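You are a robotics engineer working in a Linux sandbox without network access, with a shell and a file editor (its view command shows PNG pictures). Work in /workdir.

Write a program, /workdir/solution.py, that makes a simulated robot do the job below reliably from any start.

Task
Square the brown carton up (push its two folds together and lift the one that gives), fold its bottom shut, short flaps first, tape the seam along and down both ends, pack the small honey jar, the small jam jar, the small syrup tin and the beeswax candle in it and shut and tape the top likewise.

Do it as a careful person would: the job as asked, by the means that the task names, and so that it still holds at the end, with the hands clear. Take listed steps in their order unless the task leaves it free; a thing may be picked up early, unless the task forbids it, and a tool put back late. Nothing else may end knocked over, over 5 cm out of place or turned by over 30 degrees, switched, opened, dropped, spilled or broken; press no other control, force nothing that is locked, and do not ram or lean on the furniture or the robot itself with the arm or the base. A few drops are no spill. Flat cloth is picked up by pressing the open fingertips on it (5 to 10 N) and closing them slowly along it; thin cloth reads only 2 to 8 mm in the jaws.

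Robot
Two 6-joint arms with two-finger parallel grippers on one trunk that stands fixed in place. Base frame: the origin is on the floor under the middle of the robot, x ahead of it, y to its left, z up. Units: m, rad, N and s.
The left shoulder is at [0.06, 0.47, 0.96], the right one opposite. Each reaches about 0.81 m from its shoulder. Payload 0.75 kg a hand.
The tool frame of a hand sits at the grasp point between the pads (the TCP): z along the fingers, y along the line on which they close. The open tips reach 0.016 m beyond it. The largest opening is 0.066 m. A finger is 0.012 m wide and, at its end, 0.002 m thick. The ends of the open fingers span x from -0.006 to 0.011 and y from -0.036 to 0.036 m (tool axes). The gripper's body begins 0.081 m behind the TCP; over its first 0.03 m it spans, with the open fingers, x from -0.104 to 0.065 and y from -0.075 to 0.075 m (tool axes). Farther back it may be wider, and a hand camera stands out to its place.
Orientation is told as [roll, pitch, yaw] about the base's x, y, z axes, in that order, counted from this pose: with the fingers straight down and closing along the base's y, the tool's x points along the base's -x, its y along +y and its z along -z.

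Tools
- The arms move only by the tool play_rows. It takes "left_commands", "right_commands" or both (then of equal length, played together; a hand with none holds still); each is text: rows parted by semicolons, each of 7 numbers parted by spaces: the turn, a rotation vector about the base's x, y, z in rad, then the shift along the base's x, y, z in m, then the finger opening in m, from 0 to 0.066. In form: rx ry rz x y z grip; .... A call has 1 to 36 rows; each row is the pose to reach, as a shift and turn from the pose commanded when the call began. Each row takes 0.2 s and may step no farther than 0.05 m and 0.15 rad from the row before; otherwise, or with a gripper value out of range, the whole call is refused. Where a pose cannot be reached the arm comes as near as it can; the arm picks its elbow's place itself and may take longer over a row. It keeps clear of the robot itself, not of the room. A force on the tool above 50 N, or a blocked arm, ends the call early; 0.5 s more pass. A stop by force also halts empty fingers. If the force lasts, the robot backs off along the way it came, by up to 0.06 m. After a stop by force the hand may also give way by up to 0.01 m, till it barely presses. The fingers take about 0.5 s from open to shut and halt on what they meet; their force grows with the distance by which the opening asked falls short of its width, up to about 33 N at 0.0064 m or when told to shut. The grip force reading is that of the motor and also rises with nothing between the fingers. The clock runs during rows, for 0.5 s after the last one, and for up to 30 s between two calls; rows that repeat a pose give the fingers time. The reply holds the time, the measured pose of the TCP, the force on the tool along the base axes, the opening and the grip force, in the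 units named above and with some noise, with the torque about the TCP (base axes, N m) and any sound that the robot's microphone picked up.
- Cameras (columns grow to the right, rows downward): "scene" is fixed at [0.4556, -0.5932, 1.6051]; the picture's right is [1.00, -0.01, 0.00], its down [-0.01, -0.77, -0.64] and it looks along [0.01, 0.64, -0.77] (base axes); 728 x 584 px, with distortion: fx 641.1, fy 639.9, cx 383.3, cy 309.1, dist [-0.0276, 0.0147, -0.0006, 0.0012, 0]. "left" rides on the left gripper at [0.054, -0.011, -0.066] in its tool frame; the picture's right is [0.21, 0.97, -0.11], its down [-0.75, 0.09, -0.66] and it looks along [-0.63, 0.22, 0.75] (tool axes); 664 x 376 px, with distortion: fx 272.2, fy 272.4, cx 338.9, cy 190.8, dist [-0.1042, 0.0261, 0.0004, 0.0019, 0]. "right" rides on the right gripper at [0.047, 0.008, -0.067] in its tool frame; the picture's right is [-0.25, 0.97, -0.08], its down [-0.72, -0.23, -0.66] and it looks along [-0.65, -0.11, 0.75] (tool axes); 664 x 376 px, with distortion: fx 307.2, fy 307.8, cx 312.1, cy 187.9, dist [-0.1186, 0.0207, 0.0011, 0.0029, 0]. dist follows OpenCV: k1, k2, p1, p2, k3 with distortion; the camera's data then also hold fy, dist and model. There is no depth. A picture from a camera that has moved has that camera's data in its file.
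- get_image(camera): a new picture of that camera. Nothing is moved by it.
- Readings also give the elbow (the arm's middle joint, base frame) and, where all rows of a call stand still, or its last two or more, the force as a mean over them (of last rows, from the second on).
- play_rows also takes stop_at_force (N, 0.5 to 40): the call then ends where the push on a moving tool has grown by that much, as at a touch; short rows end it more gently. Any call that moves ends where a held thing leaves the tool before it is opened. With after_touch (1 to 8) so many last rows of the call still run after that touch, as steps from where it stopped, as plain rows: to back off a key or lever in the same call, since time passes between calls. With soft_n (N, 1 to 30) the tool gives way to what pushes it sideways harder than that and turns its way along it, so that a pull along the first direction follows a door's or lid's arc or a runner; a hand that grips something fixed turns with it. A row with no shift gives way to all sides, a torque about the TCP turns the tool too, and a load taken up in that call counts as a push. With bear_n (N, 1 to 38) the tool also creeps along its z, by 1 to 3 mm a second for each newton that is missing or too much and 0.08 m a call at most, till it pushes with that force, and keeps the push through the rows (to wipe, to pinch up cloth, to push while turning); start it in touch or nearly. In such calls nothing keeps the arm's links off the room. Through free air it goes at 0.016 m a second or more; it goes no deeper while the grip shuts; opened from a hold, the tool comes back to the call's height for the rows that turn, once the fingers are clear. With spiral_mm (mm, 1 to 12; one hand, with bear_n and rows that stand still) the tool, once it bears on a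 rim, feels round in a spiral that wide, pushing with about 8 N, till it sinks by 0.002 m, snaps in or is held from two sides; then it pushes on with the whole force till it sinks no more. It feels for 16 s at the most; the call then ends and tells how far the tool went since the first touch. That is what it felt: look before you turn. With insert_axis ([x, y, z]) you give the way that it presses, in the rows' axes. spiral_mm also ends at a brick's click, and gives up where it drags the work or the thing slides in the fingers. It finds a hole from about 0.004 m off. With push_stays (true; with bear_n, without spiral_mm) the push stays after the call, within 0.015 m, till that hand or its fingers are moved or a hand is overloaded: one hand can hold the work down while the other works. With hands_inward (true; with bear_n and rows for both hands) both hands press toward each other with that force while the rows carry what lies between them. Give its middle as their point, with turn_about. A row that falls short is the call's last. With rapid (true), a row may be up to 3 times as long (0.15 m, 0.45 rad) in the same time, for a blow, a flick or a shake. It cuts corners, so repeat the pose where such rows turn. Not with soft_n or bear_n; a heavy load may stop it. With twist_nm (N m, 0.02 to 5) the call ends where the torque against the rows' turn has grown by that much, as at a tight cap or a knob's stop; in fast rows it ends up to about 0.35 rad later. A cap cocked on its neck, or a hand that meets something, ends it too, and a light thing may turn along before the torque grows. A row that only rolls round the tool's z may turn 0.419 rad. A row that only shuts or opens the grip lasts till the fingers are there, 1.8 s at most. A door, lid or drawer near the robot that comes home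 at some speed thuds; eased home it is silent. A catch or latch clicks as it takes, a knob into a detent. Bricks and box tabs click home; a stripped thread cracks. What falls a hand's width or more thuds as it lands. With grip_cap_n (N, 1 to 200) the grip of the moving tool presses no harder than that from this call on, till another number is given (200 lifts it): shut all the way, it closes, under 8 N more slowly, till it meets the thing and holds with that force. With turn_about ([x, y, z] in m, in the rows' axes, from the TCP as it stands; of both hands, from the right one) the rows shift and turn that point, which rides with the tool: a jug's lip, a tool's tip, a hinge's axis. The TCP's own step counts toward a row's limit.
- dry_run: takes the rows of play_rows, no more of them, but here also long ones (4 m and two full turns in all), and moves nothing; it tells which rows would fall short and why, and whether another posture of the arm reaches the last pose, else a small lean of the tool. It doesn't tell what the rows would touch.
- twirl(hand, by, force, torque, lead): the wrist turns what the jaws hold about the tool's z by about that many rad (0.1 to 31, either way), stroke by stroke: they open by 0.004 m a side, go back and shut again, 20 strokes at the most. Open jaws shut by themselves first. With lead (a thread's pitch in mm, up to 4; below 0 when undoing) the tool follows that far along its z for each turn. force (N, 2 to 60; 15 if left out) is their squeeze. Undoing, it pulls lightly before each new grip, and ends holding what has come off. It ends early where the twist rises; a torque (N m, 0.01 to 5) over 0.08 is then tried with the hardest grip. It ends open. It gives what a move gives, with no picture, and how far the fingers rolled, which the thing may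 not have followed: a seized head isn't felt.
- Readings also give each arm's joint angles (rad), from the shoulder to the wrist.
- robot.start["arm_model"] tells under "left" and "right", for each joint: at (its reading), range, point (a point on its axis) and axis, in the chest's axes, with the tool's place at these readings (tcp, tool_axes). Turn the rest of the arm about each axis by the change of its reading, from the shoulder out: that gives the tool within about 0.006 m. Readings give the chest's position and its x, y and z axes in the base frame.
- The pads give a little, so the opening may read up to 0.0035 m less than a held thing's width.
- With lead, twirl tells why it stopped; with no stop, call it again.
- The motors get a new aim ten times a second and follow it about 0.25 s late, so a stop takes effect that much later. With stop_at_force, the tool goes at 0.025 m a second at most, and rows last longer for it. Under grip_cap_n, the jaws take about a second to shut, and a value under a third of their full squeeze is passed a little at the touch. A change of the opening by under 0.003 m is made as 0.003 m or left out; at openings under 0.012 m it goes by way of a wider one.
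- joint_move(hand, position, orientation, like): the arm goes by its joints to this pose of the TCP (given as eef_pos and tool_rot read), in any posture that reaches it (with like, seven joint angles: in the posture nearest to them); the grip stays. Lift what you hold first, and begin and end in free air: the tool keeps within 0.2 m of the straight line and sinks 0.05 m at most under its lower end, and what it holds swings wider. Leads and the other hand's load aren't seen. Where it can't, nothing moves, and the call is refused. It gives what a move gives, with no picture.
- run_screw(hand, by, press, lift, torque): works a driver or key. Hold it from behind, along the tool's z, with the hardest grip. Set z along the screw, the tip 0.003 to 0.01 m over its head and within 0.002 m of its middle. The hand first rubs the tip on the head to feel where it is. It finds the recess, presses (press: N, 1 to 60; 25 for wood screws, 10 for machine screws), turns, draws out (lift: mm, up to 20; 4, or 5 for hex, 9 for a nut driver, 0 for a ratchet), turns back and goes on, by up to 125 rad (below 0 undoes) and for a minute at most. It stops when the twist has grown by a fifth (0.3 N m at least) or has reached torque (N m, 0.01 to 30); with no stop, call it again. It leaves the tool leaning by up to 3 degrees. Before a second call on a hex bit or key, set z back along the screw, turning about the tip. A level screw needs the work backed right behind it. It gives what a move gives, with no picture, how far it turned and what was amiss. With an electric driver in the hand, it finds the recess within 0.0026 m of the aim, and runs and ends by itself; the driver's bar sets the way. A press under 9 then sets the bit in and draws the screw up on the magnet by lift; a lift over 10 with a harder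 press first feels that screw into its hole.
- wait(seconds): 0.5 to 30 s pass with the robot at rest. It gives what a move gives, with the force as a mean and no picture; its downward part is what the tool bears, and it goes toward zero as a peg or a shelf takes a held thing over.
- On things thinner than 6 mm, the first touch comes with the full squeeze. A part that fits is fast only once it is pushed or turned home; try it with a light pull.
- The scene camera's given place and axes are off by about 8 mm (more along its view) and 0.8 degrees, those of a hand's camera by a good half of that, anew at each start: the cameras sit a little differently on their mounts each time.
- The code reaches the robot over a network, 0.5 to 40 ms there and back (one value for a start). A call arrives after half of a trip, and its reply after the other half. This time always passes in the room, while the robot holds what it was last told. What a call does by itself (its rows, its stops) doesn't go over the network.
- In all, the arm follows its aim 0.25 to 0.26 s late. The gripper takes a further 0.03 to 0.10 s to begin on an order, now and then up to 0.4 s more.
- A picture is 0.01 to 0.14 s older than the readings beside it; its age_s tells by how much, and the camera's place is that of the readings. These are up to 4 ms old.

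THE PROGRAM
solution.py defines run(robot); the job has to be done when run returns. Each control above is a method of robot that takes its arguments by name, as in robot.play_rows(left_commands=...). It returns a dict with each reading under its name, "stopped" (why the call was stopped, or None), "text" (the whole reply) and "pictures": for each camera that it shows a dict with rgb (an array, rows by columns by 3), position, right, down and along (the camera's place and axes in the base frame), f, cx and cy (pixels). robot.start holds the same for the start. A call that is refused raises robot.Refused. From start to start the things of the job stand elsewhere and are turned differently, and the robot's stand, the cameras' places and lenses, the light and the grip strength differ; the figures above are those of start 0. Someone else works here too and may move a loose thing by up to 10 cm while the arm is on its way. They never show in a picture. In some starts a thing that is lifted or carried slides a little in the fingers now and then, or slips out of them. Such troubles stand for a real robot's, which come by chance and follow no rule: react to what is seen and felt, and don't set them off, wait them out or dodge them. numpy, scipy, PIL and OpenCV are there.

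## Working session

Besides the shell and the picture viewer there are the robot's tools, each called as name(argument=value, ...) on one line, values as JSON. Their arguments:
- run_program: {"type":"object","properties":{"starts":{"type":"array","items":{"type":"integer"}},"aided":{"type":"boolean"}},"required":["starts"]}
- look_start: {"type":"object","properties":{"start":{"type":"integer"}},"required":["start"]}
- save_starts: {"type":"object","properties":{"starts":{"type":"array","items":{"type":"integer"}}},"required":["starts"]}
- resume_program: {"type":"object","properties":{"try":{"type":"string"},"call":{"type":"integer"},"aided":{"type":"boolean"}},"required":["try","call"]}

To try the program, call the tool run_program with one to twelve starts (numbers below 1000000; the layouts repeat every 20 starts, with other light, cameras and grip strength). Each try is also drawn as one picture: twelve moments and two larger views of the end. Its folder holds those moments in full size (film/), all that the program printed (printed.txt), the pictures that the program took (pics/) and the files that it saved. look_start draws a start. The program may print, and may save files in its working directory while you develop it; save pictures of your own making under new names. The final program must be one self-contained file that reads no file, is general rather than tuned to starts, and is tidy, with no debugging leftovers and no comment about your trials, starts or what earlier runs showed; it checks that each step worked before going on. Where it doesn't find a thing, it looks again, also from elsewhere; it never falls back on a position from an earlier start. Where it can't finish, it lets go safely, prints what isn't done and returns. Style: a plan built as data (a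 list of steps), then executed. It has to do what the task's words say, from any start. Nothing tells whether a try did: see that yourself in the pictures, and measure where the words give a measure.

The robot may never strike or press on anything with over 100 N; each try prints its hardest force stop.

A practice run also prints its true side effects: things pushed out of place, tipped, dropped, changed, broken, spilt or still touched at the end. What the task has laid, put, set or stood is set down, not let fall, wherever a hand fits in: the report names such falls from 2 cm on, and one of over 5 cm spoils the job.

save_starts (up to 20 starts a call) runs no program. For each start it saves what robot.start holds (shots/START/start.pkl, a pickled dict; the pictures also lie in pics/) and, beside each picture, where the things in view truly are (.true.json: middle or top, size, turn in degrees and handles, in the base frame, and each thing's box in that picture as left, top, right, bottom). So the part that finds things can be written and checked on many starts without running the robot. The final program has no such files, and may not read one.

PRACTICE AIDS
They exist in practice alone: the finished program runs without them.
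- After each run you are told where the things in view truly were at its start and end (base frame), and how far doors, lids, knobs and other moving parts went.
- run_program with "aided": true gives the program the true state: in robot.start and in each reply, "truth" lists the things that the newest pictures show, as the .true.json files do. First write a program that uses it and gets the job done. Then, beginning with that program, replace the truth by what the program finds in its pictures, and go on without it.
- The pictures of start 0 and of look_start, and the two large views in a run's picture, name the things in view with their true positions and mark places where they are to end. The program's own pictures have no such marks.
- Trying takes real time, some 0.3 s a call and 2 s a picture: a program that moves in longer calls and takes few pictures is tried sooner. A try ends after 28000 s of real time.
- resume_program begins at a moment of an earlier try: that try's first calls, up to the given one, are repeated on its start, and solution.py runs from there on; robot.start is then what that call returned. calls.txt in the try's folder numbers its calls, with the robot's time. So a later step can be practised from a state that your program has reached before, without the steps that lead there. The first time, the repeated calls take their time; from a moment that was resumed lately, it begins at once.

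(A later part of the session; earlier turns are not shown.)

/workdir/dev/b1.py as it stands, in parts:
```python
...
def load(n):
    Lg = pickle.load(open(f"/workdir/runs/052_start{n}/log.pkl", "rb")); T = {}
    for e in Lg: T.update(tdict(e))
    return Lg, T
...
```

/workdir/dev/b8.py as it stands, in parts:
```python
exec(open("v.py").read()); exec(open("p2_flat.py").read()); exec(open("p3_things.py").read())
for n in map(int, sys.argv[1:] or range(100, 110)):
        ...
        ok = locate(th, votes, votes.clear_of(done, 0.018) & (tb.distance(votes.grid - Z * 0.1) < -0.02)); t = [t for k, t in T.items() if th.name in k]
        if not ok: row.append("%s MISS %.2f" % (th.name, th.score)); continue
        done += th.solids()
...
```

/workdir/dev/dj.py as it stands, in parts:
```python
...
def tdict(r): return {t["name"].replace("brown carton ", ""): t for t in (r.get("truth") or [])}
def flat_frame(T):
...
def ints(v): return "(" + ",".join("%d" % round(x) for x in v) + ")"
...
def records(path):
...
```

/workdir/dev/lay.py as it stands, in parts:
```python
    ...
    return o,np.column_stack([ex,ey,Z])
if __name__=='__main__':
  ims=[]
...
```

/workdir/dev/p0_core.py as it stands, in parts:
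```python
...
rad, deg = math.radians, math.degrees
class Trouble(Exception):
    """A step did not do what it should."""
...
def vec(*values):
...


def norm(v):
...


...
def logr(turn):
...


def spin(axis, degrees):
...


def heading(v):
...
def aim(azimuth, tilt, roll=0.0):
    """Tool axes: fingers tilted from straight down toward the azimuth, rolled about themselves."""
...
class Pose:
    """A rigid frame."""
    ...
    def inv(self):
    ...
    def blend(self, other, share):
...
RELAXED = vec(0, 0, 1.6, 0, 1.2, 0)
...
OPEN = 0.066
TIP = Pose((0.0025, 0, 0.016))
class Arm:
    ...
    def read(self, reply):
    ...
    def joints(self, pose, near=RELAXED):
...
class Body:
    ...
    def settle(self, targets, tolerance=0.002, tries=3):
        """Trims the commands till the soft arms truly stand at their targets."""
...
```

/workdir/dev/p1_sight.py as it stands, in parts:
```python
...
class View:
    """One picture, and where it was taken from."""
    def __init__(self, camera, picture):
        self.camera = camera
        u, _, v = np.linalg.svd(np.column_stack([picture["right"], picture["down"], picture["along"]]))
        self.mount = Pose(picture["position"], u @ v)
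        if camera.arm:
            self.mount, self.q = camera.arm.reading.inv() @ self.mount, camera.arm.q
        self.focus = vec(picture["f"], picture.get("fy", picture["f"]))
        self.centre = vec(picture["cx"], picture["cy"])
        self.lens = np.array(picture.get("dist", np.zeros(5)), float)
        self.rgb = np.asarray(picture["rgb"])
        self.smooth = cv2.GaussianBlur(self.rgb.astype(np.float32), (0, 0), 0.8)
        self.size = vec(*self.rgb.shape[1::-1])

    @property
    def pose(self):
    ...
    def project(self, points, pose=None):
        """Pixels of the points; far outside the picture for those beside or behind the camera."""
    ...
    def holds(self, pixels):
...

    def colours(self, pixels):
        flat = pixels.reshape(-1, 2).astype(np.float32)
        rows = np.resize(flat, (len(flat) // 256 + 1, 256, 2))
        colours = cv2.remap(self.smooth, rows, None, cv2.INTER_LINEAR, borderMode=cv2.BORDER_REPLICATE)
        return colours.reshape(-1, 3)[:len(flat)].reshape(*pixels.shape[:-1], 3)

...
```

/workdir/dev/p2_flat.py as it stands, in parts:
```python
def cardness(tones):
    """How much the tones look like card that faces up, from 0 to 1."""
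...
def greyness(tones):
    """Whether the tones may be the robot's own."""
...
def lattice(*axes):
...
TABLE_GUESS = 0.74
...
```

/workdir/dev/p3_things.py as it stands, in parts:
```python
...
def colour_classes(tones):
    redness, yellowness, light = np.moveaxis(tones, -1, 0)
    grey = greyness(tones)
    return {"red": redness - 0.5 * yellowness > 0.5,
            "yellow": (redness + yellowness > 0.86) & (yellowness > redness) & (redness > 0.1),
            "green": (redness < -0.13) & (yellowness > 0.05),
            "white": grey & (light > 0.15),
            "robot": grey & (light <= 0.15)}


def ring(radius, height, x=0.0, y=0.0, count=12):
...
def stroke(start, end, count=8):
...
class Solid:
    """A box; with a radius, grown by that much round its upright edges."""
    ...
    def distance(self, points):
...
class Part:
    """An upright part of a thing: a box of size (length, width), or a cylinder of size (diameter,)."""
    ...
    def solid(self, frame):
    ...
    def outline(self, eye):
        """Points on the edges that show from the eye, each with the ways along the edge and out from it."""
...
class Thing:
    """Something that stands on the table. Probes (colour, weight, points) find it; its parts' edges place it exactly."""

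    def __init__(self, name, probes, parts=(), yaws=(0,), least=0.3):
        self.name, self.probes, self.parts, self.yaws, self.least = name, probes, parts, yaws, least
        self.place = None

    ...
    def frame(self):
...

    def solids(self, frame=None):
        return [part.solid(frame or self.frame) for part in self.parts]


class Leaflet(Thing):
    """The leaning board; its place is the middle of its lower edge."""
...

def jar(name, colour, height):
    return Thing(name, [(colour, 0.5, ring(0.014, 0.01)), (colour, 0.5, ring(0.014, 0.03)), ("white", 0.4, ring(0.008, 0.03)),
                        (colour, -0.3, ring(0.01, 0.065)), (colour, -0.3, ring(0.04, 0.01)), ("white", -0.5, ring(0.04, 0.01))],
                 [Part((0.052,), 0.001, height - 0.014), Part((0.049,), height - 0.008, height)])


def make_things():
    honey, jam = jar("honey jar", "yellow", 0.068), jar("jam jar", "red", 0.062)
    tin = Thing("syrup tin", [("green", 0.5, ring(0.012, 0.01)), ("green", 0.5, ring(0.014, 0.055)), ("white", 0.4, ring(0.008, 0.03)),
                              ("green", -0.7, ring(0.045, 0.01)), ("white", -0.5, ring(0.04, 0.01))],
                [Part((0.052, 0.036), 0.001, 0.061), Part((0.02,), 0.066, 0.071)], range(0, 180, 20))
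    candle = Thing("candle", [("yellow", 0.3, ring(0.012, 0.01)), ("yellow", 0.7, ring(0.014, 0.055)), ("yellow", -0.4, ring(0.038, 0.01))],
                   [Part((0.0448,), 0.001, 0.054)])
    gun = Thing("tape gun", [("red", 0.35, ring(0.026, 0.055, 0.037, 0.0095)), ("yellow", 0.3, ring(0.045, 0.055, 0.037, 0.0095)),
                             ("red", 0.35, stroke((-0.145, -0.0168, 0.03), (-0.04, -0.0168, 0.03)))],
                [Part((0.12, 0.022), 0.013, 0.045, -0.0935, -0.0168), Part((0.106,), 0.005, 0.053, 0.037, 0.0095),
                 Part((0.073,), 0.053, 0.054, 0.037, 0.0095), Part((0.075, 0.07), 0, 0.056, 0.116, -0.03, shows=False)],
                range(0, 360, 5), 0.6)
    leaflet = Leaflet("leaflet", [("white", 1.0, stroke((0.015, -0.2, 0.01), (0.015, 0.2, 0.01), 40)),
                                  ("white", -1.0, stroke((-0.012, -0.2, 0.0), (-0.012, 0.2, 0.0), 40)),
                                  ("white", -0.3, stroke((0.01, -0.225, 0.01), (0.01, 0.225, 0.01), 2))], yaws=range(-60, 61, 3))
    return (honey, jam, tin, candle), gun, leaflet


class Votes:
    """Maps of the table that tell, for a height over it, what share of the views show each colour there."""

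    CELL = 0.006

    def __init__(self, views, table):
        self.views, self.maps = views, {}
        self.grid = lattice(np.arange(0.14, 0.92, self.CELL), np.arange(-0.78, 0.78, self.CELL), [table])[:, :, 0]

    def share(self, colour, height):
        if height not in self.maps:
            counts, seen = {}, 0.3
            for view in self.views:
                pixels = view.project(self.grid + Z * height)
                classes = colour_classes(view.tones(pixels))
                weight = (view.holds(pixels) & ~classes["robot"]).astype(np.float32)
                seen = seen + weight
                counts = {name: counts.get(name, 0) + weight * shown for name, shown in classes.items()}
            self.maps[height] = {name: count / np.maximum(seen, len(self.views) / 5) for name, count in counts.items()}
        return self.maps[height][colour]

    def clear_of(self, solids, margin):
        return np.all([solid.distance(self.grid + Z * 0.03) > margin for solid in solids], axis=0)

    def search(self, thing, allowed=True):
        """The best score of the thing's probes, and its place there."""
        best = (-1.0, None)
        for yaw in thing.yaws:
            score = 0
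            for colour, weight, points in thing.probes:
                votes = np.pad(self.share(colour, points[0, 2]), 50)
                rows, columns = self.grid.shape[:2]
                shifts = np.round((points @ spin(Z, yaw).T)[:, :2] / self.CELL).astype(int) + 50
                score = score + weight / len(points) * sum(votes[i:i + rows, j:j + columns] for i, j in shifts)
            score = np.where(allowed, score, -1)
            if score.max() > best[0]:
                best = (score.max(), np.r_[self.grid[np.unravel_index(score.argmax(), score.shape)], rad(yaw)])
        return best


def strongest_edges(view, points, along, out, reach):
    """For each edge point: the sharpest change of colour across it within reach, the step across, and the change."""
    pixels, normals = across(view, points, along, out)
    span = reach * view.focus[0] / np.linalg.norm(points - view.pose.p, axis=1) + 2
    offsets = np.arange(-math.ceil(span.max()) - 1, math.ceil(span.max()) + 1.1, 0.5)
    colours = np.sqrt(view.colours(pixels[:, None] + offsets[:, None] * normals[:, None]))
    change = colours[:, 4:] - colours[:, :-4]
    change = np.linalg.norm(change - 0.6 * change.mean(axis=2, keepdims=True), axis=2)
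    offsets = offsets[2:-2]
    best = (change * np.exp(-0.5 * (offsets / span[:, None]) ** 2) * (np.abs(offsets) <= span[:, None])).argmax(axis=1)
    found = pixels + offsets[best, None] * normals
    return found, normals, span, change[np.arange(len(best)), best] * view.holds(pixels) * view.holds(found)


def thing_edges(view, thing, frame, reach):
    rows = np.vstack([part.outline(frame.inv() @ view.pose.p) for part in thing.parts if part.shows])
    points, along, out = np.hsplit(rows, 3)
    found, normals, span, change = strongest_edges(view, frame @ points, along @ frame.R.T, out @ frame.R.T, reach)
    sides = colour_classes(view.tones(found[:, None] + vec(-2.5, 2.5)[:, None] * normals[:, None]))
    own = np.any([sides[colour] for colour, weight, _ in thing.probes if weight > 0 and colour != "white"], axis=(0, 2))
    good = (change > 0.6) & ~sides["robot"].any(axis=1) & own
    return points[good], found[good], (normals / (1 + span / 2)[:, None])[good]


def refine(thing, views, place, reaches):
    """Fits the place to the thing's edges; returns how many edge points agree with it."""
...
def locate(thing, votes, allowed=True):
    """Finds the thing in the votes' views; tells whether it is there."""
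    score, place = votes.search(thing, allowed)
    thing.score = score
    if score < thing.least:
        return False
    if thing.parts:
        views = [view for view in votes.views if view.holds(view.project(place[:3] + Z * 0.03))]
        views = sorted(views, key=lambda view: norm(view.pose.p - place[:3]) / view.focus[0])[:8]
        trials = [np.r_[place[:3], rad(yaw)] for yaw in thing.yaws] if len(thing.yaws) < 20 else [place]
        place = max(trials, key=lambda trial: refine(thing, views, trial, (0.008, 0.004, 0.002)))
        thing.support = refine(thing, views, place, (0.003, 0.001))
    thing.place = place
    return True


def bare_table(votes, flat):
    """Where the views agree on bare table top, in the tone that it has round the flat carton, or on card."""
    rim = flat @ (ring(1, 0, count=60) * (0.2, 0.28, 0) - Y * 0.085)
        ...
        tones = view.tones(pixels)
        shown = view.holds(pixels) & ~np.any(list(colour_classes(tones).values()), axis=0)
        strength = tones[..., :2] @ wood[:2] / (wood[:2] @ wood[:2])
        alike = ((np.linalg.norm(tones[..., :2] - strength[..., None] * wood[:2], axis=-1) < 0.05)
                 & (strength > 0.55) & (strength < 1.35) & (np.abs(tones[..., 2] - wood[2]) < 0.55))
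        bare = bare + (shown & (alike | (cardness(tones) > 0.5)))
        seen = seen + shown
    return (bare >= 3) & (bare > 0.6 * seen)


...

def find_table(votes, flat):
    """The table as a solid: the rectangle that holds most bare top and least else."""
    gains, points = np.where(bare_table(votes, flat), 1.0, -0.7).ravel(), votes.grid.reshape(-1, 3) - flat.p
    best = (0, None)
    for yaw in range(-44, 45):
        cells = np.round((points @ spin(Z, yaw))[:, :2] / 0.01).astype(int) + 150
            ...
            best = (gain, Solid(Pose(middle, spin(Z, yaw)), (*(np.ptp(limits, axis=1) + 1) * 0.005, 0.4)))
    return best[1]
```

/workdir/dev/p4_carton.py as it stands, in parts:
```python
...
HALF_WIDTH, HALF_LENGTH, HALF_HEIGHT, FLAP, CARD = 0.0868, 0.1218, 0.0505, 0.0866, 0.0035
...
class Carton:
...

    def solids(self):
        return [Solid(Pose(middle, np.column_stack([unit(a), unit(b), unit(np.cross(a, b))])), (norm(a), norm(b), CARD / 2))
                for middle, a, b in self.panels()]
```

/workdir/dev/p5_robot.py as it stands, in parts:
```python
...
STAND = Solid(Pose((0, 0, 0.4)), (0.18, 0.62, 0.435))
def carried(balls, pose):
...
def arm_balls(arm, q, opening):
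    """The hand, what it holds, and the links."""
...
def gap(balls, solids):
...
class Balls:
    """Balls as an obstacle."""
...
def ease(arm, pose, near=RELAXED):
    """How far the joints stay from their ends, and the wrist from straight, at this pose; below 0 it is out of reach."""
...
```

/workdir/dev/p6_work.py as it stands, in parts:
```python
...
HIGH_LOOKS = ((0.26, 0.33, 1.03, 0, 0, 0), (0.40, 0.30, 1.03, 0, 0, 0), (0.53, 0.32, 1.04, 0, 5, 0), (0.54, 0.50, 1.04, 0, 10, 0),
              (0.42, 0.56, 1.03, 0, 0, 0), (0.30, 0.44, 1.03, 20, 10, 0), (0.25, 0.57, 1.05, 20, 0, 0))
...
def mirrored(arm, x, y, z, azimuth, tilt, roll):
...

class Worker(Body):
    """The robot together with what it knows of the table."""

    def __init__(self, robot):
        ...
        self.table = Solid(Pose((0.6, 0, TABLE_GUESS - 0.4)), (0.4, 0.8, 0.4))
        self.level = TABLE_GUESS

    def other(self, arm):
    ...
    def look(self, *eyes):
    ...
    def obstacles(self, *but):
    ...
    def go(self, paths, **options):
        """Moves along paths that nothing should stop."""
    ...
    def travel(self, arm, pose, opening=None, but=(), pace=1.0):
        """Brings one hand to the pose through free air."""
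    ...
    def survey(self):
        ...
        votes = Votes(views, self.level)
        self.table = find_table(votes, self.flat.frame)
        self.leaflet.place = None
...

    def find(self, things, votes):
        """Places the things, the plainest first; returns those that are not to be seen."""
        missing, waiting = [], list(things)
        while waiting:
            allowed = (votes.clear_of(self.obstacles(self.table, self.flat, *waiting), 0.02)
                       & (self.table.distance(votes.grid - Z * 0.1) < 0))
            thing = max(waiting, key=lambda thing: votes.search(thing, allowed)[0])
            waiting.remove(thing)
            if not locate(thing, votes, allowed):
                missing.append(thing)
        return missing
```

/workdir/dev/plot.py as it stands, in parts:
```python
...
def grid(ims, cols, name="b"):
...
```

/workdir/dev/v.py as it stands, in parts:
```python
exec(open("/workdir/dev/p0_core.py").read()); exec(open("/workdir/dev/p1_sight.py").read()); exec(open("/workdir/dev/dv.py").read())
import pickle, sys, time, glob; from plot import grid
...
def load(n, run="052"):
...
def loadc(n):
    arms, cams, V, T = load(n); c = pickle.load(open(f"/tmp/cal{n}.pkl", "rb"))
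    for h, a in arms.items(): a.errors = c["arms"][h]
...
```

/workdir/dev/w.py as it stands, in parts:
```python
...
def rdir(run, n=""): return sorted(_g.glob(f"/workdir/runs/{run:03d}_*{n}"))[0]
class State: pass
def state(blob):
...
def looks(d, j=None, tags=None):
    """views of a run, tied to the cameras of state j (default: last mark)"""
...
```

View /workdir/my/b.png

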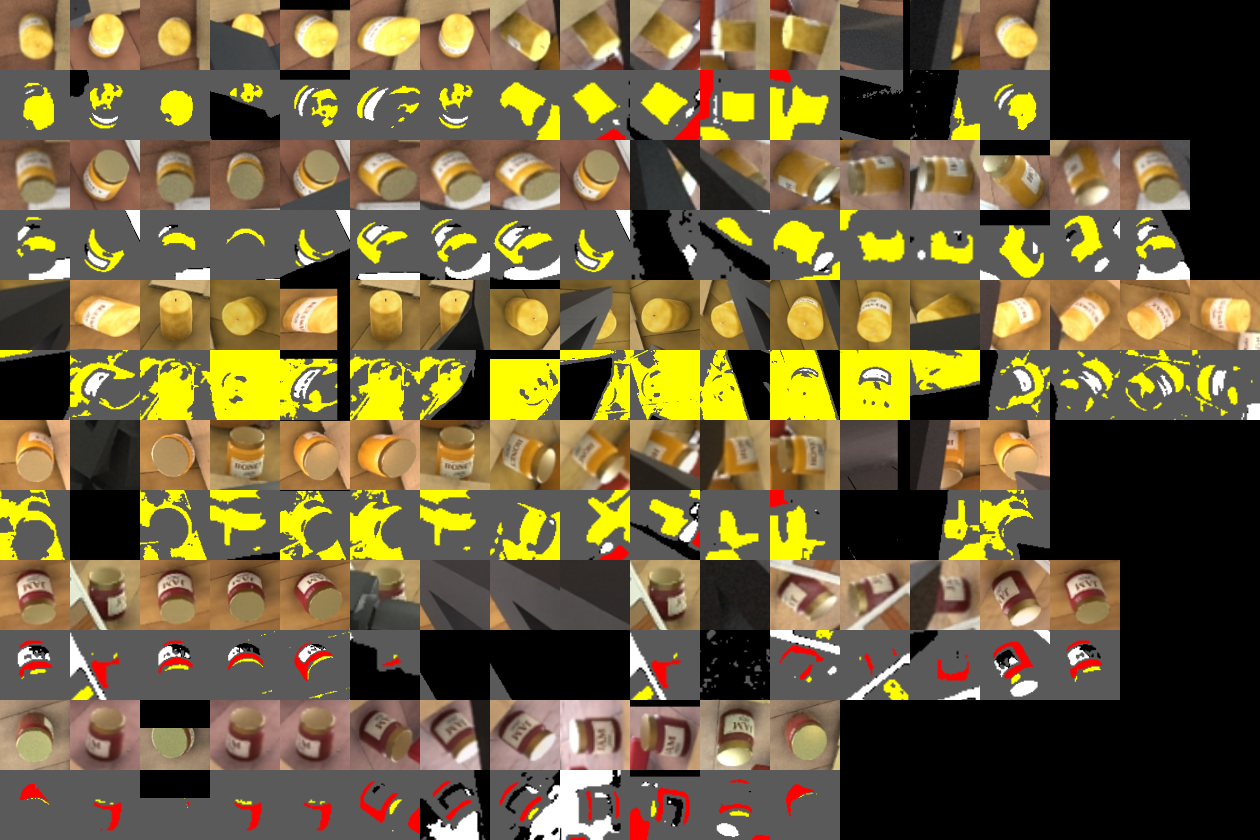

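```bash
cd /workdir/dev; python3 - <<'E'
s = open("p3_things.py").read()
a, b = s.index("class Votes:"), s.index("def strongest_edges(")
s = s[:a] + '''class Votes:
    """Maps of the table that tell, for a height over it, what the views agree on there."""

    CELL = 0.003

    def __init__(self, views, level, low=(0.14, -0.78), high=(0.92, 0.78)):
        self.views, self.maps = views, {}
        self.grid = lattice(*(np.arange(a, b, self.CELL) for a, b in zip(low, high)), [level])[:, :, 0]

    def layer(self, height):
        """The share of each colour, and under "edge" the way that edges run, as a complex number of twice their angle."""
        if height not in self.maps:
            sums, seen = {}, 0
            for view in self.views:
                pixels = view.project((self.grid + Z * height).astype(np.float32))
                (ux, vx), (uy, vy) = (np.moveaxis(np.gradient(pixels, axis=axis), -1, 0) for axis in (0, 1))
                weight = np.sqrt(np.abs(ux * vy - uy * vx)).clip(0, 2) / 2 * view.shows(pixels)
                colours = contrasts(view.colours(pixels))
                slope = np.gradient(colours, axis=0) + 1j * np.gradient(colours, axis=1)
                found = dict(colour_classes(view.tones(pixels)),
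                             edge=np.sum(slope ** 2, axis=2) / (np.sum(np.abs(slope) ** 2, axis=2) + 0.04))
                sums = {name: sums.get(name, 0) + weight * value for name, value in found.items()}
                seen = seen + weight
            self.maps[height] = {name: np.pad(value / np.maximum(seen, 0.5 + len(self.views) / 10), 80) for name, value in sums.items()}
        return self.maps[height]

    def clear_of(self, solids, margin):
        return np.all([solid.distance(self.grid + Z * 0.03) > margin for solid in solids], axis=0)

    def gather(self, name, points, factors):
        votes, (rows, columns) = self.layer(points[0, 2])[name], self.grid.shape[:2]
        shifts = np.round(points[:, :2] / self.CELL).astype(int) + 80
        return sum(votes[i:i + rows, j:j + columns] * factor for (i, j), factor in zip(shifts, factors)).real / len(points)

    def scores(self, thing):
        """For each cell, how well the thing fits there, and at which yaw."""
        if thing not in self.maps:
            best, yaws = np.full(self.grid.shape[:2], -1.0), np.zeros(self.grid.shape[:2])
            for yaw in thing.yaws:
                turn = spin(Z, yaw).T
                score = sum(self.gather(colour, points @ turn, itertools.repeat(weight)) for colour, weight, points in thing.probes)
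                if thing.rim:
                    points, _, out = np.hsplit(thing.rim.outline(Z)[:len(thing.rim.corners)], 3)
                    score = score + self.gather("edge", points @ turn, (out @ turn @ (1, -1j, 0)) ** 2)
                yaws[score > best] = rad(yaw)
                best = np.maximum(best, score)
            self.maps[thing] = best, yaws
        return self.maps[thing]

    def search(self, thing, allowed=True):
        scores, yaws = self.scores(thing)
        scores = np.where(allowed, scores, -1)
        cell = np.unravel_index(scores.argmax(), scores.shape)
        return scores[cell], np.r_[self.grid[cell], yaws[cell]]


def contrasts(colours):
    """Colours on a scale on which a change of hue counts for more than one of brightness."""
    roots = np.sqrt(colours)
    return roots - 0.6 * roots.mean(axis=-1, keepdims=True)


''' + s[b:]
s = s.replace('''    colours = np.sqrt(view.colours(pixels[:, None] + offsets[:, None] * normals[:, None]))
    change = colours[:, 4:] - colours[:, :-4]
    change = np.linalg.norm(change - 0.6 * change.mean(axis=2, keepdims=True), axis=2)
''', '''    colours = contrasts(view.colours(pixels[:, None] + offsets[:, None] * normals[:, None]))
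    change = np.linalg.norm(colours[:, 4:] - colours[:, :-4], axis=2)
''').replace("* view.holds(pixels) * view.holds(found)", "* view.shows(pixels) * view.shows(found)")
a, b = s.index("    sides = colour_classes("), s.index("    return points[good], found[good], (normals / (1 + span")
s = s[:a] + "    good = change > 0.5\n" + s[b:]
s = s.replace('''    grey = greyness(tones)
''', '').replace('''            "white": grey & (light > 0.15),
            "robot": grey & (light <= 0.15)}''', '''            "white": greyness(tones) & (light > 0.15)}''')
s = s.replace("(redness + yellowness > 0.86) & (yellowness > redness) & (redness > 0.1)", "(redness + yellowness + 0.6 * light.clip(0) > 0.95) & (yellowness > redness) & (redness > 0)")
s = s.replace("yaws=(0,), least=0.3):\n        self.name, self.probes, self.parts, self.yaws, self.least = name, probes, parts, yaws, least", "yaws=(0,), rim=None):\n        self.name, self.probes, self.parts, self.yaws, self.rim = name, probes, parts, yaws, rim")
a, b = s.index("def jar("), s.index("    gun = Thing(")
s = s[:a] + '''class Item(Thing):
    """Something to pack. Its first part is its body; the rim is that of the part which shows most from above."""

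    def __init__(self, name, colour, top_weight, parts, yaws=(0,), rim=0):
        probes = [(colour, 0.4, ring(0.018, 0.03)), (colour, top_weight, ring(0.014, 0.062)), (colour, -0.3, ring(0.045, 0.03))]
        super().__init__(name, probes, parts, yaws, parts[rim])
        self.height = parts[-1].high


def make_things():
    honey = Item("honey jar", "yellow", -0.3, [Part((0.052,), 0.001, 0.054), Part((0.049,), 0.060, 0.068)], rim=1)
    jam = Item("jam jar", "red", -0.3, [Part((0.052,), 0.001, 0.048), Part((0.049,), 0.054, 0.062)], rim=1)
    tin = Item("syrup tin", "green", 0.2, [Part((0.052, 0.036), 0.001, 0.062), Part((0.02,), 0.066, 0.071)], range(0, 180, 10))
    candle = Item("candle", "yellow", 0.2, [Part((0.0448,), 0.001, 0.055)])
''' + s[b:]
s = s.replace("range(0, 360, 5), 0.6)", "range(0, 360, 5))").replace("if score < thing.least:", "if score < 0.35:")
a, b = s.index("        trials = ["), s.index("    thing.place = place\n")
s = s[:a] + "        thing.support = refine(thing, views, place, (0.004, 0.002, 0.001))\n" + s[b:]
s = s.replace("shown = view.holds(pixels) & ~np.any(list(colour_classes(tones).values()), axis=0)\n", "other = np.any(list(colour_classes(tones).values()), axis=0) | greyness(tones)\n")
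s = s.replace("""        bare = bare + (shown & (alike | (cardness(tones) > 0.5)))
        seen = seen + shown
""", """        alike |= cardness(tones) > 0.5
        bare = bare + (view.shows(pixels) & alike)
        seen = seen + (view.shows(pixels) & (alike | ~other))
""").replace("np.where(bare_table(votes, flat), 1.0, -0.7).ravel(), votes.grid.reshape(-1, 3) - flat.p", "np.where(bare_table(votes, flat)[::2, ::2], 1.0, -0.7).ravel(), votes.grid[::2, ::2].reshape(-1, 3) - flat.p")
open("p3_things.py", "w").write(s)
s = open("p1_sight.py").read()
s = s.replace("        self.size = vec(*self.rgb.shape[1::-1])\n", "        self.size = vec(*self.rgb.shape[1::-1])\n        self.free = None\n")
s = s.replace("    def colours(self", '''    def shows(self, pixels):
        """Whether the pixels lie in the picture and off the robot, which is the grey that reaches in from its border."""
        if self.free is None:
            tones = self.tones(lattice(*map(np.arange, self.size)))
            grey = (greyness(tones) & (tones[..., 2] < 0.15)).astype(np.uint8)
            _, patches = cv2.connectedComponents(np.pad(cv2.morphologyEx(grey, cv2.MORPH_OPEN, np.ones((5, 5))), 1, constant_values=1))
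            self.free = cv2.dilate((patches == patches[0, 0]).astype(np.uint8), np.ones((7, 7)))[1:-1, 1:-1] == 0
        return self.free[tuple(np.moveaxis(np.clip(pixels + 0.5, 0, self.size - 1).astype(int), -1, 0))]

    def colours(self''')
open("p1_sight.py", "w").write(s)
s = open("p6_work.py").read()
a = s.index("    def find(self")
s = s[:a] + '''    def find(self, things, votes):
        """Places the things so that together they fit the pictures best; tells whether all are to be seen."""
        free = (votes.clear_of(self.obstacles(self.table, self.flat, *things), 0.015)
                & (self.table.distance(votes.grid - Z * 0.1) < 0))

        def share_out(order):
            allowed, total, shares = free, 0, {}
            for thing in order:
                shares[thing] = allowed
                score, place = votes.search(thing, allowed)
                allowed = allowed & (np.linalg.norm(votes.grid - place[:3], axis=-1) > 0.038)
                total += score
            return total, shares

        _, shares = max(map(share_out, itertools.permutations(things)), key=lambda result: result[0])
        return all([locate(thing, votes, allowed) for thing, allowed in shares.items()])
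'''
open("p6_work.py", "w").write(s)
E
cat > c2.py <<'E'
exec(open("w.py").read())
def old(n):
    Lg = pickle.load(open(f"/workdir/runs/052_start{n}/log.pkl", "rb")); T = {}; c = pickle.load(open(f"/tmp/cal{n}.pkl", "rb")); r = State(); r.start = Lg[0]["read"]; j = Worker(r); V = []
    cams = {k.name: k for k in j.cameras.values()}
    for a in j.arms: a.errors = c["arms"][a.name]
    for h, k in cams.items(): k.errors, k.cast = c["cams"][h]
    for e in Lg:
        T.update(tdict(e))
        for a in j.arms: a.read(e["read"])
        V.append(View(cams[e["cam"]], e["pic"]))
    j.flat.place = c["place"]; j.level = c["place"][2]; j.M = j.flat.frame @ flat_frame(T).inv(); V[-1].T = T
    return j, V
if __name__ == "__main__":
  for n in map(int, sys.argv[1:]):
    j, V = old(n) if n < 110 else looks(rdir(53, n)); T = V[-1].T; t0 = time.time(); j.items, j.gun, j.leaflet = make_things()
    votes = Votes(V, j.level); j.table = find_table(votes, j.flat.frame); j.find([j.leaflet], votes); j.find([j.gun], votes); j.find(j.items, votes); row = []
    far = votes.clear_of(j.obstacles(j.table, j.flat), 0.015) & (j.table.distance(votes.grid - Z * 0.1) < 0)
    for th in (j.gun, *j.items):
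        t = [t for k, t in T.items() if th.name in k][0]
        if th.place is None: row.append("MISS %.2f" % th.score); continue
        e = th.frame.inv() @ (j.M @ np.array(t["centre"])) * 1000; e[2] = (deg(th.place[3]) - t["yaw"] + 90) % 180 - 90
        row.append("%s %.2f/%.2f%s" % (th.name[:2], th.score, votes.search(th, far)[0], ints(e if len(th.yaws) > 1 else e[:2])))
    print(n, ints(j.table.half[:2] * 200), *row, "%.0fs" % (time.time() - t0), flush=True)
E
python3 c2.py 110 111 112 113 115 117 118 119 > /tmp/o1 2>&1 & python3 c2.py 100 101 103 104 105 106 108 109; wait; cat /tmp/o1
```

```text
100 (70,142) ta 0.96/0.53(0,0,1) ho 0.77/0.28(-1,1) ja 0.79/0.30(0,-1) sy 0.96/0.32(0,0,0) ca 1.04/0.48(0,-1) 16s
101 (70,120) ta 0.96/0.51(2,0,1) ho 0.90/0.21(1,0) ja 0.84/0.26(0,1) sy 1.00/0.48(0,-1,-3) ca 1.11/0.31(1,0) 17s
103 (69,119) ta 0.90/0.49(1,-1,0) ho 0.94/0.13(0,-1) ja 0.74/0.16(1,0) sy 0.92/0.45(0,0,1) ca 0.99/0.28(0,-1) 16s
104 (68,119) ta 0.82/0.44(1,-1,0) ho 0.94/0.22(0,0) ja 0.75/0.23(0,1) sy 0.90/0.36(0,1,-2) ca 1.04/0.27(0,-1) 15s
105 (69,120) ta 0.89/0.50(0,0,0) ho 0.86/0.25(1,1) ja 0.77/0.31(0,1) sy 0.94/0.36(0,0,1) ca 1.16/0.43(0,0) 15s
106 (69,120) ta 0.92/0.50(1,-1,1) ho 0.89/0.23(1,-2) ja 0.99/0.17(0,-1) sy 0.99/0.40(-1,0,-2) ca 0.98/0.35(1,-1) 16s
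108 (67,120) ta 0.90/0.50(2,-1,0) ho 0.88/0.18(2,1) ja 0.75/0.20(-1,1) sy 0.93/0.39(0,0,1) ca 1.13/0.36(0,0) 15s
109 (71,120) ta 0.87/0.48(1,0,1) ho 0.70/0.18(0,1) ja 0.78/0.20(0,1) sy 0.93/0.34(0,0,-1) ca 1.04/0.27(0,0) 15s
110 (69,119) ta 0.91/0.48(0,0,0) ho 0.91/0.19(-1,0) ja 0.83/0.19(2,0) sy 0.99/0.30(-1,-1,0) ca 1.19/0.25(0,0) 17s
111 (70,120) ta 0.90/0.47(0,0,0) ho 0.80/0.23(0,1) ja 0.76/0.25(-2,1) sy 1.11/0.49(2,0,0) ca 1.01/0.31(0,0) 16s
112 (60,120) ta 0.89/0.51(0,0,1) ho 0.78/0.17(0,1) ja 0.87/0.17(0,1) sy 0.88/0.32(1,0,-2) ca 1.07/0.30(0,1) 16s
113 (67,122) ta 0.90/0.48(0,0,0) ho 0.79/0.21(0,-1) ja 0.73/0.19(0,-1) sy 0.84/0.34(0,1,3) ca 1.13/0.29(-1,0) 15s
115 (67,120) ta 0.91/0.56(0,0,0) ho 0.77/0.16(0,0) ja 0.73/0.17(0,0) sy 0.93/0.37(0,0,-1) ca 1.04/0.34(-1,0) 14s
117 (70,121) ta 0.91/0.55(-2,1,1) ho 0.85/0.19(1,-1) ja 0.72/0.19(-1,2) sy 0.90/0.32(0,1,1) ca 1.10/0.29(0,0) 16s
118 (69,120) ta 0.87/0.50(2,-1,-1) ho 0.75/0.16(-1,1) ja 0.82/0.19(1,0) sy 1.00/0.28(1,-1,-1) ca 1.24/0.34(-1,0) 14s
119 (68,120) ta 0.85/0.47(1,1,1) ho 0.81/0.15(0,0) ja 0.79/0.16(0,0) sy 1.04/0.30(-1,1,-2) ca 1.02/0.23(-1,1) 13s
```

```bash
cd /workdir/dev
sed -i 's/if score < 0.35:/if score < 0.58:/' p3_things.py
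python3 - <<'E'
s = open("p3_things.py").read()
s = s.replace('''def find_table(votes, flat):
    """The table as a solid: the rectangle that holds most bare top and least else."""
    gains, points = np.where(bare_table(votes, flat)[::2, ::2], 1.0, -0.7).ravel(), votes.grid[::2, ::2].reshape(-1, 3) - flat.p
''', '''def find_table(votes, flat):
    """The table as the rectangle that holds most bare top and least else, and the spots on it that are surely table."""
    bare = bare_table(votes, flat)
    gains, points = np.where(bare[::2, ::2], 1.0, -0.7).ravel(), votes.grid[::2, ::2].reshape(-1, 3) - flat.p
''').replace('''0.4)))
    return best[1]
''', '''0.4)))
    sure = (cv2.blur(bare.astype(float), (31, 31)) > 0.7) & (best[1].distance(votes.grid - Z * 0.1) < -0.055)
    return best[1], votes.grid[::5, ::5][sure[::5, ::5]]
''')
s = s.replace('''    def solids(self, frame=None):
        return [part.solid(frame or self.frame) for part in self.parts]
''', '''    def solids(self):
        return [part.solid(self.frame) for part in self.parts]
''').replace("def solids(self, frame=None):", "def solids(self):")
a, b = s.index("class Item(Thing):"), s.index("def make_things")
s = s[:a] + '''class Item(Thing):
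    """Something to pack. Its first part is its body; the rim is that of the part which shows most from above."""

    weight = 1.3

    def __init__(self, name, colour, top_weight, parts, yaws=(0,), rim=0):
        probes = [(colour, 0.4, ring(0.018, 0.03)), (colour, top_weight, ring(0.014, 0.062)), (colour, -0.3, ring(0.045, 0.03))]
        super().__init__(name, probes, parts, yaws, parts[rim])
        size, self.height = parts[0].size, parts[-1].high
        self.is_round = len(size) == 1
        self.balls = vec(*((side * (size[0] - size[-1]) * 0.6, 0, z, size[-1] / 2)
                           for side in (-1, 1) for z in (size[-1] / 2, self.height - size[-1] / 2)))

    def grips(self):
        """Ways to hold it: the fingertips' pose in its frame, its width there, and a cost."""
        turns = range(0, 360, 15 if self.is_round else 90)
        return [(Pose(Z * (self.rim.high - 0.021), aim(turn, tilt, roll)) @ TIP, self.parts[0].size[0 if turn % 180 else -1],
                 abs(tilt - 15) / 100 + roll / 1000 + 0.1 * (turn % 180 and not self.is_round))
                for turn in turns for tilt in (5, 15, 25, 35, 45) for roll in (0, 180)]


class Gun(Thing):
    """The tape gun; x runs from the handle to the nose, z is up as it lies."""

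    weight, is_round = 4.4, False
    balls = vec(*((x, -0.0168, 0.029, 0.018) for x in np.linspace(-0.14, -0.04, 5)), *np.c_[ring(0.027, 0.029, 0.037, 0.0095, 6), [0.03] * 6],
                (0.105, -0.03, 0.029, 0.029), (0.1415, -0.0505, 0.015, 0.014), (0.1415, -0.0505, 0.042, 0.014))

    def __init__(self):
        super().__init__(
            "tape gun",
            [("red", 0.35, ring(0.026, 0.055, 0.037, 0.0095)), ("yellow", 0.3, ring(0.045, 0.055, 0.037, 0.0095)),
             ("red", 0.35, stroke((-0.145, -0.0168, 0.03), (-0.04, -0.0168, 0.03)))],
            [Part((0.12, 0.022), 0.013, 0.045, -0.0935, -0.0168), Part((0.106,), 0.005, 0.053, 0.037, 0.0095),
             Part((0.073,), 0.053, 0.054, 0.037, 0.0095), Part((0.075, 0.07), 0, 0.056, 0.116, -0.03, shows=False)],
            range(0, 360, 5))

    def grips(self):
        return [(Pose((-0.05, -0.0168, 0.029), aim(0, 0, 180)) @ TIP, 0.022, 0.0)]


''' + s[b:]
a, b = s.index("    gun = Thing("), s.index("    leaflet = Leaflet(")
s = s[:a] + s[b:]
s = s.replace("return (honey, jam, tin, candle), gun, leaflet", "return (honey, jam, tin, candle), Gun(), leaflet")
open("p3_things.py", "w").write(s)
s = open("p6_work.py").read()
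s = s.replace("self.table = find_table(", "self.table, self.spots = find_table(").replace("        self.level = TABLE_GUESS\n", "        self.level, self.spots = TABLE_GUESS, None\n        self.held = {}\n")
s += '''
    def find_again(self, thing, views, radius):
        """Looks for the thing round where it was last known."""
        return self.find([thing], Votes(views, self.level, thing.place[:2] - radius, thing.place[:2] + radius))

    # ------------------------------------------------------------ planning moves

    def rehearse(self, beats, near=RELAXED):
        """The balls that the arms sweep in these moves, one after the other; None if an arm cannot follow."""
        balls = []
        for arm in self.arms:
            pose, opening = None, OPEN
            for point in (point for beat in beats for point in beat.get(arm, ())):
                end, opening = point if isinstance(point, tuple) else (point, opening) if isinstance(point, Pose) else (pose, point)
                count = 1 + int(pose is not None and max(norm(end.p - pose.p) / 0.025, norm(logr(end.R @ pose.R.T)) / 0.2))
                for share in np.arange(1, count + 1) / count:
                    between = pose.blend(end, share) if pose else end
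                    if ease(arm, between, near) < 0:
                        return None
                    balls.append(arm_balls(arm, arm.joints(between, near), opening))
                pose = end
        return np.vstack(balls)

    def in_the_way(self, balls, margin=0.008):
        return [thing for thing in (*self.loose, self.gun) if thing.place is not None and gap(balls, thing.solids()) < margin]

    @property
    def loose(self):
        return self.items

    def toll(self, balls):
        """What it costs to have these balls swept: things to move first, and nearness to what stays."""
        nearest = -1 if balls is None else gap(balls, [STAND] + self.leaflet.solids())
        if nearest < 0.003:
            return math.inf
        return max(0, 0.02 - nearest) * 100 + sum(3 if thing is self.gun else 1 for thing in self.in_the_way(balls))

    # ------------------------------------------------------------ picking and placing

    def stance_cost(self, arm, pose, opening, solids):
        """How awkward it is to bring the hand to this pose along its fingers."""
        slack = min(ease(arm, pose), ease(arm, backed(pose, 0.08)))
        if slack < 0.05:
            return math.inf
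        balls = np.vstack([arm_balls(arm, arm.joints(backed(pose, back)), opening) for back in (0, 0.02, 0.05)])
        nearest = gap(balls, solids)
        return math.inf if nearest < -0.002 else max(0, 0.012 - nearest) * 80 + max(0, 0.4 - slack)

    def grasps(self, thing):
        """The ways to take the thing where it stands, the best first: (cost, arm, grip, width)."""
        solids = self.obstacles(thing, self.table)
        ways = [(cost + self.stance_cost(arm, thing.frame @ grip, opening_for(width), solids), arm, grip, width)
                for arm in self.arms for grip, width, cost in thing.grips()]
        return sorted((way for way in ways if way[0] < math.inf), key=lambda way: way[0])

    def pick(self, thing, choose):
        """Takes the thing in the way that choose() gives as (arm, grip, width, ...), having looked at it once more."""
        for _ in range(4):
            choice = choose()
            arm, grip, width = choice[:3]
            if arm.width < opening_for(width) - 0.003:
                self.go({arm: [opening_for(width)] * 2})
            expected = thing.frame @ grip
            self.travel(arm, backed(expected, 0.08), opening_for(width))
            if not self.find_again(thing, self.look(arm, "scene"), 0.03):
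                self.seek(thing, arm)
                continue
            grip = min((grip for grip, _, _ in thing.grips()), key=lambda grip: norm((thing.frame @ grip).R - expected.R))
            pose = thing.frame @ grip
            if self.stance_cost(arm, pose, opening_for(width), self.obstacles(thing, self.table)) < math.inf:
                break
        else:
            raise Trouble(f"the {thing.name} is not where the hand could take it")
        self.go({arm: [backed(pose, 0.05)] * 2})
        self.settle({arm: backed(pose, 0.05)}, 0.003, 1)
        self.go({arm: [backed(arm.goal, -0.05)] * 2}, step=0.015)
        self.go({arm: [0.0] * 4})
        if abs(arm.width - width + 0.001) > 0.007:
            raise Trouble(f"the fingers missed the {thing.name}")
        held = arm.pose.inv() @ thing.frame
        held.p[1] = grip.inv().p[1]
        self.held[arm], thing.place = (thing, held, width), None
        arm.bulk, arm.load = carried(thing.balls, held), (thing.weight, TIP @ held @ thing.balls[:, :3].mean(axis=0))
        self.go({arm: [arm.goal + Z * 0.02]}, step=0.01)
        return choice

    def put(self, arm, frame, opening=None, back=0.06):
        """Sets the held thing down from just above the frame, lets go and draws the hand back."""
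        thing, held, width = self.held[arm]
        pose = frame @ held.inv()
        self.go({arm: [pose + Z * 0.012] * 2}, step=0.015)
        self.settle({arm: pose + Z * 0.012}, 0.003, 1)
        arm.load = (0.0, np.zeros(3))
        self.go({arm: [arm.goal + Z * -0.014] * 2}, step=0.005)
        standing = arm.pose @ held
        thing.place = np.r_[standing.p[:2], frame.p[2], rad(heading(standing.R[:, 0]))]
        self.go({arm: [opening or opening_for(width)] * 3})
        arm.bulk = arm.bulk[:0]
        del self.held[arm]
        self.go({arm: [backed(arm.goal, back)]}, step=0.015)

    def seek(self, thing, arm):
        """Looks for a thing that has left its place, from more and more places."""
        views = self.look("scene")
        for count, place in enumerate(sorted(HIGH_LOOKS, key=lambda place: norm(mirrored(arm, *place).p - thing.place[:3]))):
            self.travel(arm, mirrored(arm, *place), OPEN)
            views += self.look(arm)
            if count and self.find_again(thing, views, 0.1 + 0.04 * count):
                return
        raise Trouble(f"the {thing.name} is not to be seen")

    def parking(self, thing, wanted):
        """A grasp, and a frame on the table that leaves the wanted balls free."""
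        solids = self.obstacles(thing, self.table)
        grasps = self.grasps(thing)[:8]
        turns = (0, 15, -15, 30, -30, 45, -45) if thing is self.gun else (0, 30, -30, 60, -60, 90, -90)
        options = []
        for turn in turns:
            R = spin(Z, turn) @ thing.frame.R
            points = self.spots[:, None] + thing.balls[:, :3] @ R.T
            room, spare = (np.min([solid.distance(points.reshape(-1, 3)).reshape(points.shape[:2]) - thing.balls[:, 3] for solid in group], axis=(0, 2))
                           for group in (solids, [Balls(wanted[wanted[:, 2] - wanted[:, 3] < self.level + 0.1])]))
            way = np.linalg.norm(self.spots - thing.place[:3], axis=1)
            costs = way + abs(turn) / 1000 + 5 * (0.04 - room).clip(0) + 3 * (0.04 - spare).clip(0)
            options += [(costs[i], Pose(self.spots[i], R)) for i in np.flatnonzero((room > 0.015) & (spare > 0.022))]
        for _, frame in sorted(options, key=lambda option: option[0]):
            for _, arm, grip, width in grasps:
                pose = frame @ grip
                if norm((pose.p - arm.shoulder)[:2]) < 0.62 and self.stance_cost(arm, pose, opening_for(width), solids) < 0.3:
                    return arm, grip, width, frame
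        raise Trouble(f"there is no room to set the {thing.name} aside")

    def make_room(self, balls, later=None):
        """Sets aside what stands in the way of the balls, to where it leaves the later ones free as well."""
        wanted = balls if later is None else np.vstack([balls, later])
        for thing in self.in_the_way(balls):
            arm, _, _, frame = self.pick(thing, lambda: self.parking(thing, wanted))
            self.travel(arm, frame @ self.held[arm][1].inv() + Z * 0.02, pace=0.6)
            self.put(arm, frame)
'''
s = s.replace('''class Worker(Body):''', '''def backed(pose, distance):
    return pose + pose.R[:, 2] * -distance


def opening_for(width):
    return min(width + 0.022, OPEN)


class Worker(Body):''')
open("p6_work.py", "w").write(s)
E
cat > p7_job.py <<'E'


# ---------------------------------------------------------------- the job

class Job(Worker):

    def workplace(self, azimuth, y):
        """A frame on the table for the carton, its seam at this azimuth, as near to the robot as the table's edge allows."""
        for x in np.arange(0.41, 0.53, 0.005):
            frame = Pose((x, y, self.level), spin(Z, azimuth - 90))
            corners = frame @ lattice((-HALF_WIDTH, HALF_WIDTH), (-HALF_LENGTH, HALF_LENGTH), [-0.1])
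            if self.table.distance(corners).max() < 0.01:
                break
        return frame

    def squaring(self, x, skews):
        """The moves that open the flat carton out; x is where along the folds the hands work, skews turn them."""
        left, right = self.arms
        frame = self.flat.frame @ Pose((x, -0.032, 0))

        def stop(y, z, tilt=42):
            return frame @ Pose((0, y, z), aim(-90 + skews[0], tilt, -90))

        def shovel(y, z):
            return frame @ Pose((0, y, z), aim(90 + skews[1], 58, 90)) @ Pose(Y * OPEN / 2)

        def lift(*stages):
            return [shovel(-0.110 - radius * math.cos(rad(angle)), 0.002 + radius * math.sin(rad(angle))) for angle, radius in stages]

        def level(y, z):
            return frame @ Pose((0, y, z), aim(90 + skews[2], 90, 90))

        return {"ready": {left: [(stop(0.162, 0.03), 0.0)], right: [(shovel(-0.266, 0.03), OPEN)]},
                "down": {left: [stop(0.162, 0.003)], right: [shovel(-0.266, 0.0)]},
                "push": {left: [stop(0.13, 0.003)]},
                "lift": {right: lift((3, 0.154), (10, 0.154), (20, 0.155), (30, 0.156), (45, 0.157), (60, 0.157), (75, 0.157), (94, 0.157))},
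                "give way": {left: [stop(0.155, 0.04), (stop(0.27, 0.108, 90), OPEN)]},
                "overbend": {right: lift((105, 0.157), (113, 0.158), (124, 0.160), (133, 0.161), (133, 0.161), (133, 0.161),
                                         (126, 0.172), (113, 0.182), (100, 0.193), (95, 0.215))},
                "go round": {right: [(level(-0.24, 0.22), 0.0), level(-0.24, 0.11)], left: [stop(0.14, 0.095, 90)]},
                "right": {right: [level(-0.17, 0.095), level(-0.115, 0.102), OPEN, OPEN]},
                "clamp": {left: [stop(0.125, 0.095, 90)], right: [level(-0.101, 0.102)]},
                "raise": {left: [stop(0.125, 0.2, 90)], right: [level(-0.101, 0.207)]}}

    def clamped(self, frame, turn, tilt, reach=0.113):
        """Both hands at the end walls, their fingers level when turn is 0; the frame lies between them."""
        return {arm: frame @ Pose(Y * arm.side * reach, aim(-90 * arm.side, tilt, 180 - arm.side * turn)) for arm in self.arms}

    def best_squaring(self):
        def cost(x, skews, arm, names=None):
            beats = self.squaring(x, skews)
            return self.toll(self.rehearse([{arm: beat.get(arm, [])} for beat in beats.values()])) + (norm(skews) / 30) ** 2 / 2

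        options = []
        for x in (0, -0.025, 0.025):
            left = min((cost(x, (skew, 0, 0), self.left), skew) for skew in (0, 12, 24, 36, -12))
            right = min((cost(x, (0, *skews), self.right), skews) for skews in itertools.product((0, 12, -12, 24, -24), (0, 18, -18)))
            options.append((left[0] + right[0] + abs(x) * 12, x, (left[1], *right[1])))
        return min(options)
E
cat > lm.py <<'E'
"""offline job on a true layout"""
exec(open("/workdir/dev/w.py").read())
LAY = pickle.load(open("/workdir/dev/lay.pkl", "rb"))
EDGE = {0: (334, -30, 9), 1: (245, -51, -2), 2: (212, -60, -6), 3: (281, 7, 13), 4: (236, -8, 8), 5: (243, -116, -9), 6: (280, 11, 10), 7: (222, -71, -1), 8: (286, -35, -4), 9: (238, -55, -7), 14: (250, -50, 0), 16: (250, -50, 0)}
def layout(n, cls=None, robot=None):
    r = robot or State(); r.start = pickle.load(open(f"/workdir/shots/{n}/start.pkl", "rb")); j = (cls or Job)(r); T = LAY[n]; F = flat_frame(T); j.level = z = F.p[2]
    j.flat.place = np.r_[F.p, rad(heading(F.R[:, 0]))]
    for th in (*j.items, j.gun):
        t = [t for k, t in T.items() if th.name in k][0]; th.place = np.r_[t["centre"][:2], z, rad(t["yaw"])]
    t = T.get("carton leaflet", dict(centre=[0.84, 0, 0], yaw=-69) if n == 0 else dict(centre=[0.8, 0, 0], yaw=-90)); j.leaflet.place = np.r_[(np.array(t["centre"]) - spin(Z, t["yaw"] + 90) @ X * 0.103)[:2], z, rad(t["yaw"] + 90)]
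    if n in EDGE: x, y, a = EDGE[n]; j.table = Solid(Pose((x / 1e3, y / 1e3, z - 0.4), spin(Z, a)) @ Pose(X * 0.35), (0.35, 0.6, 0.4))
    else: j.table = state(list(records(rdir(53, 100 + n) + "/marks.pkl"))[-1]["state"]).table; j.table.pose.p[2] = z - 0.4
    g = lattice(np.arange(0.14, 0.92, 0.015), np.arange(-0.78, 0.78, 0.015), [z]).reshape(-1, 3); j.spots = g[(j.table.distance(g - Z * 0.1) < -0.055)]
    return j
E
cat > c3.py <<'E'
exec(open("lm.py").read())
for n in map(int, sys.argv[1:] or range(20)):
    j = layout(n); t = time.time(); c, x, sk = j.best_squaring(); b = j.rehearse(list(j.squaring(x, sk).values()))
    print(n, "%.1f" % c, x, sk, b is not None and [t.name[:3] for t in j.in_the_way(b)], "W %.3f %.3f" % (j.workplace(128, -0.07).p[0], j.workplace(90, 0).p[0]), "gun", ["%.2f" % g[0] for g in j.grasps(j.gun)], "%.2f" % norm((j.gun.frame @ (-.05, 0, 0) - j.right.shoulder)[:2]), [len(j.grasps(t)) for t in j.items], "%.0fs" % (time.time() - t))
E
python3 c3.py
```

```text
0 2.1 0 (12, 0, 0) ['hon', 'jam'] W 0.470 0.430 gun ['0.19'] 0.55 [210, 210, 34, 140] 1s
1 2.0 0 (0, 0, 0) ['jam', 'can'] W 0.410 0.410 gun ['0.07'] 0.41 [186, 187, 39, 188] 2s
2 0.9 0.025 (24, 24, 0) [] W 0.410 0.410 gun ['0.16'] 0.28 [144, 205, 39, 167] 1s
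3 0.3 0 (12, -12, -18) [] W 0.425 0.410 gun [] 0.49 [101, 197, 30, 108] 1s
4 2.0 0 (0, 0, 0) ['hon', 'syr'] W 0.410 0.410 gun ['0.33'] 0.38 [170, 184, 40, 203] 1s
5 1.0 0 (0, 0, 0) ['syr'] W 0.410 0.410 gun ['0.09'] 0.30 [202, 204, 20, 159] 2s
6 1.8 -0.025 (0, -24, -18) ['syr'] W 0.425 0.410 gun ['0.00'] 0.50 [14, 157, 38, 186] 1s
7 1.2 0 (0, 0, 18) ['jam'] W 0.410 0.410 gun ['0.00'] 0.44 [206, 192, 28, 155] 1s
8 1.1 0 (12, 0, 0) ['hon'] W 0.420 0.410 gun ['0.00'] 0.35 [204, 96, 17, 126] 1s
9 2.0 0 (0, 0, 0) ['jam', 'syr'] W 0.410 0.410 gun ['0.00'] 0.39 [204, 165, 38, 188] 1s
10 1.6 -0.025 (0, -12, -18) ['syr'] W 0.410 0.410 gun ['0.28'] 0.30 [171, 197, 28, 199] 1s
11 0.5 0.025 (12, 12, 0) [] W 0.410 0.410 gun [] 0.28 [209, 76, 38, 181] 2s
12 1.0 0 (0, 0, 0) ['syr'] W 0.490 0.440 gun ['0.09'] 0.52 [75, 17, 26, 0] 1s
13 2.0 0 (0, 0, 0) ['hon', 'can'] W 0.410 0.410 gun ['0.00'] 0.40 [208, 54, 6, 201] 1s
14 0.3 0.025 (0, 0, 0) [] W 0.410 0.410 gun [] 0.32 [170, 169, 35, 172] 1s
15 1.3 -0.025 (0, 0, 0) ['hon'] W 0.460 0.415 gun ['0.00'] 0.50 [203, 33, 12, 168] 2s
16 2.0 0 (0, 0, 0) ['jam', 'syr'] W 0.410 0.410 gun [] 0.45 [9, 201, 35, 155] 1s
17 2.1 0 (12, 0, 0) ['hon', 'jam'] W 0.410 0.410 gun ['0.25'] 0.44 [156, 201, 26, 37] 1s
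18 1.6 -0.025 (24, 0, 0) ['jam'] W 0.435 0.410 gun ['0.00'] 0.48 [81, 210, 24, 216] 1s
19 2.3 0 (24, 0, 0) ['hon', 'jam'] W 0.410 0.410 gun ['0.00'] 0.36 [200, 132, 19, 205] 1s
```

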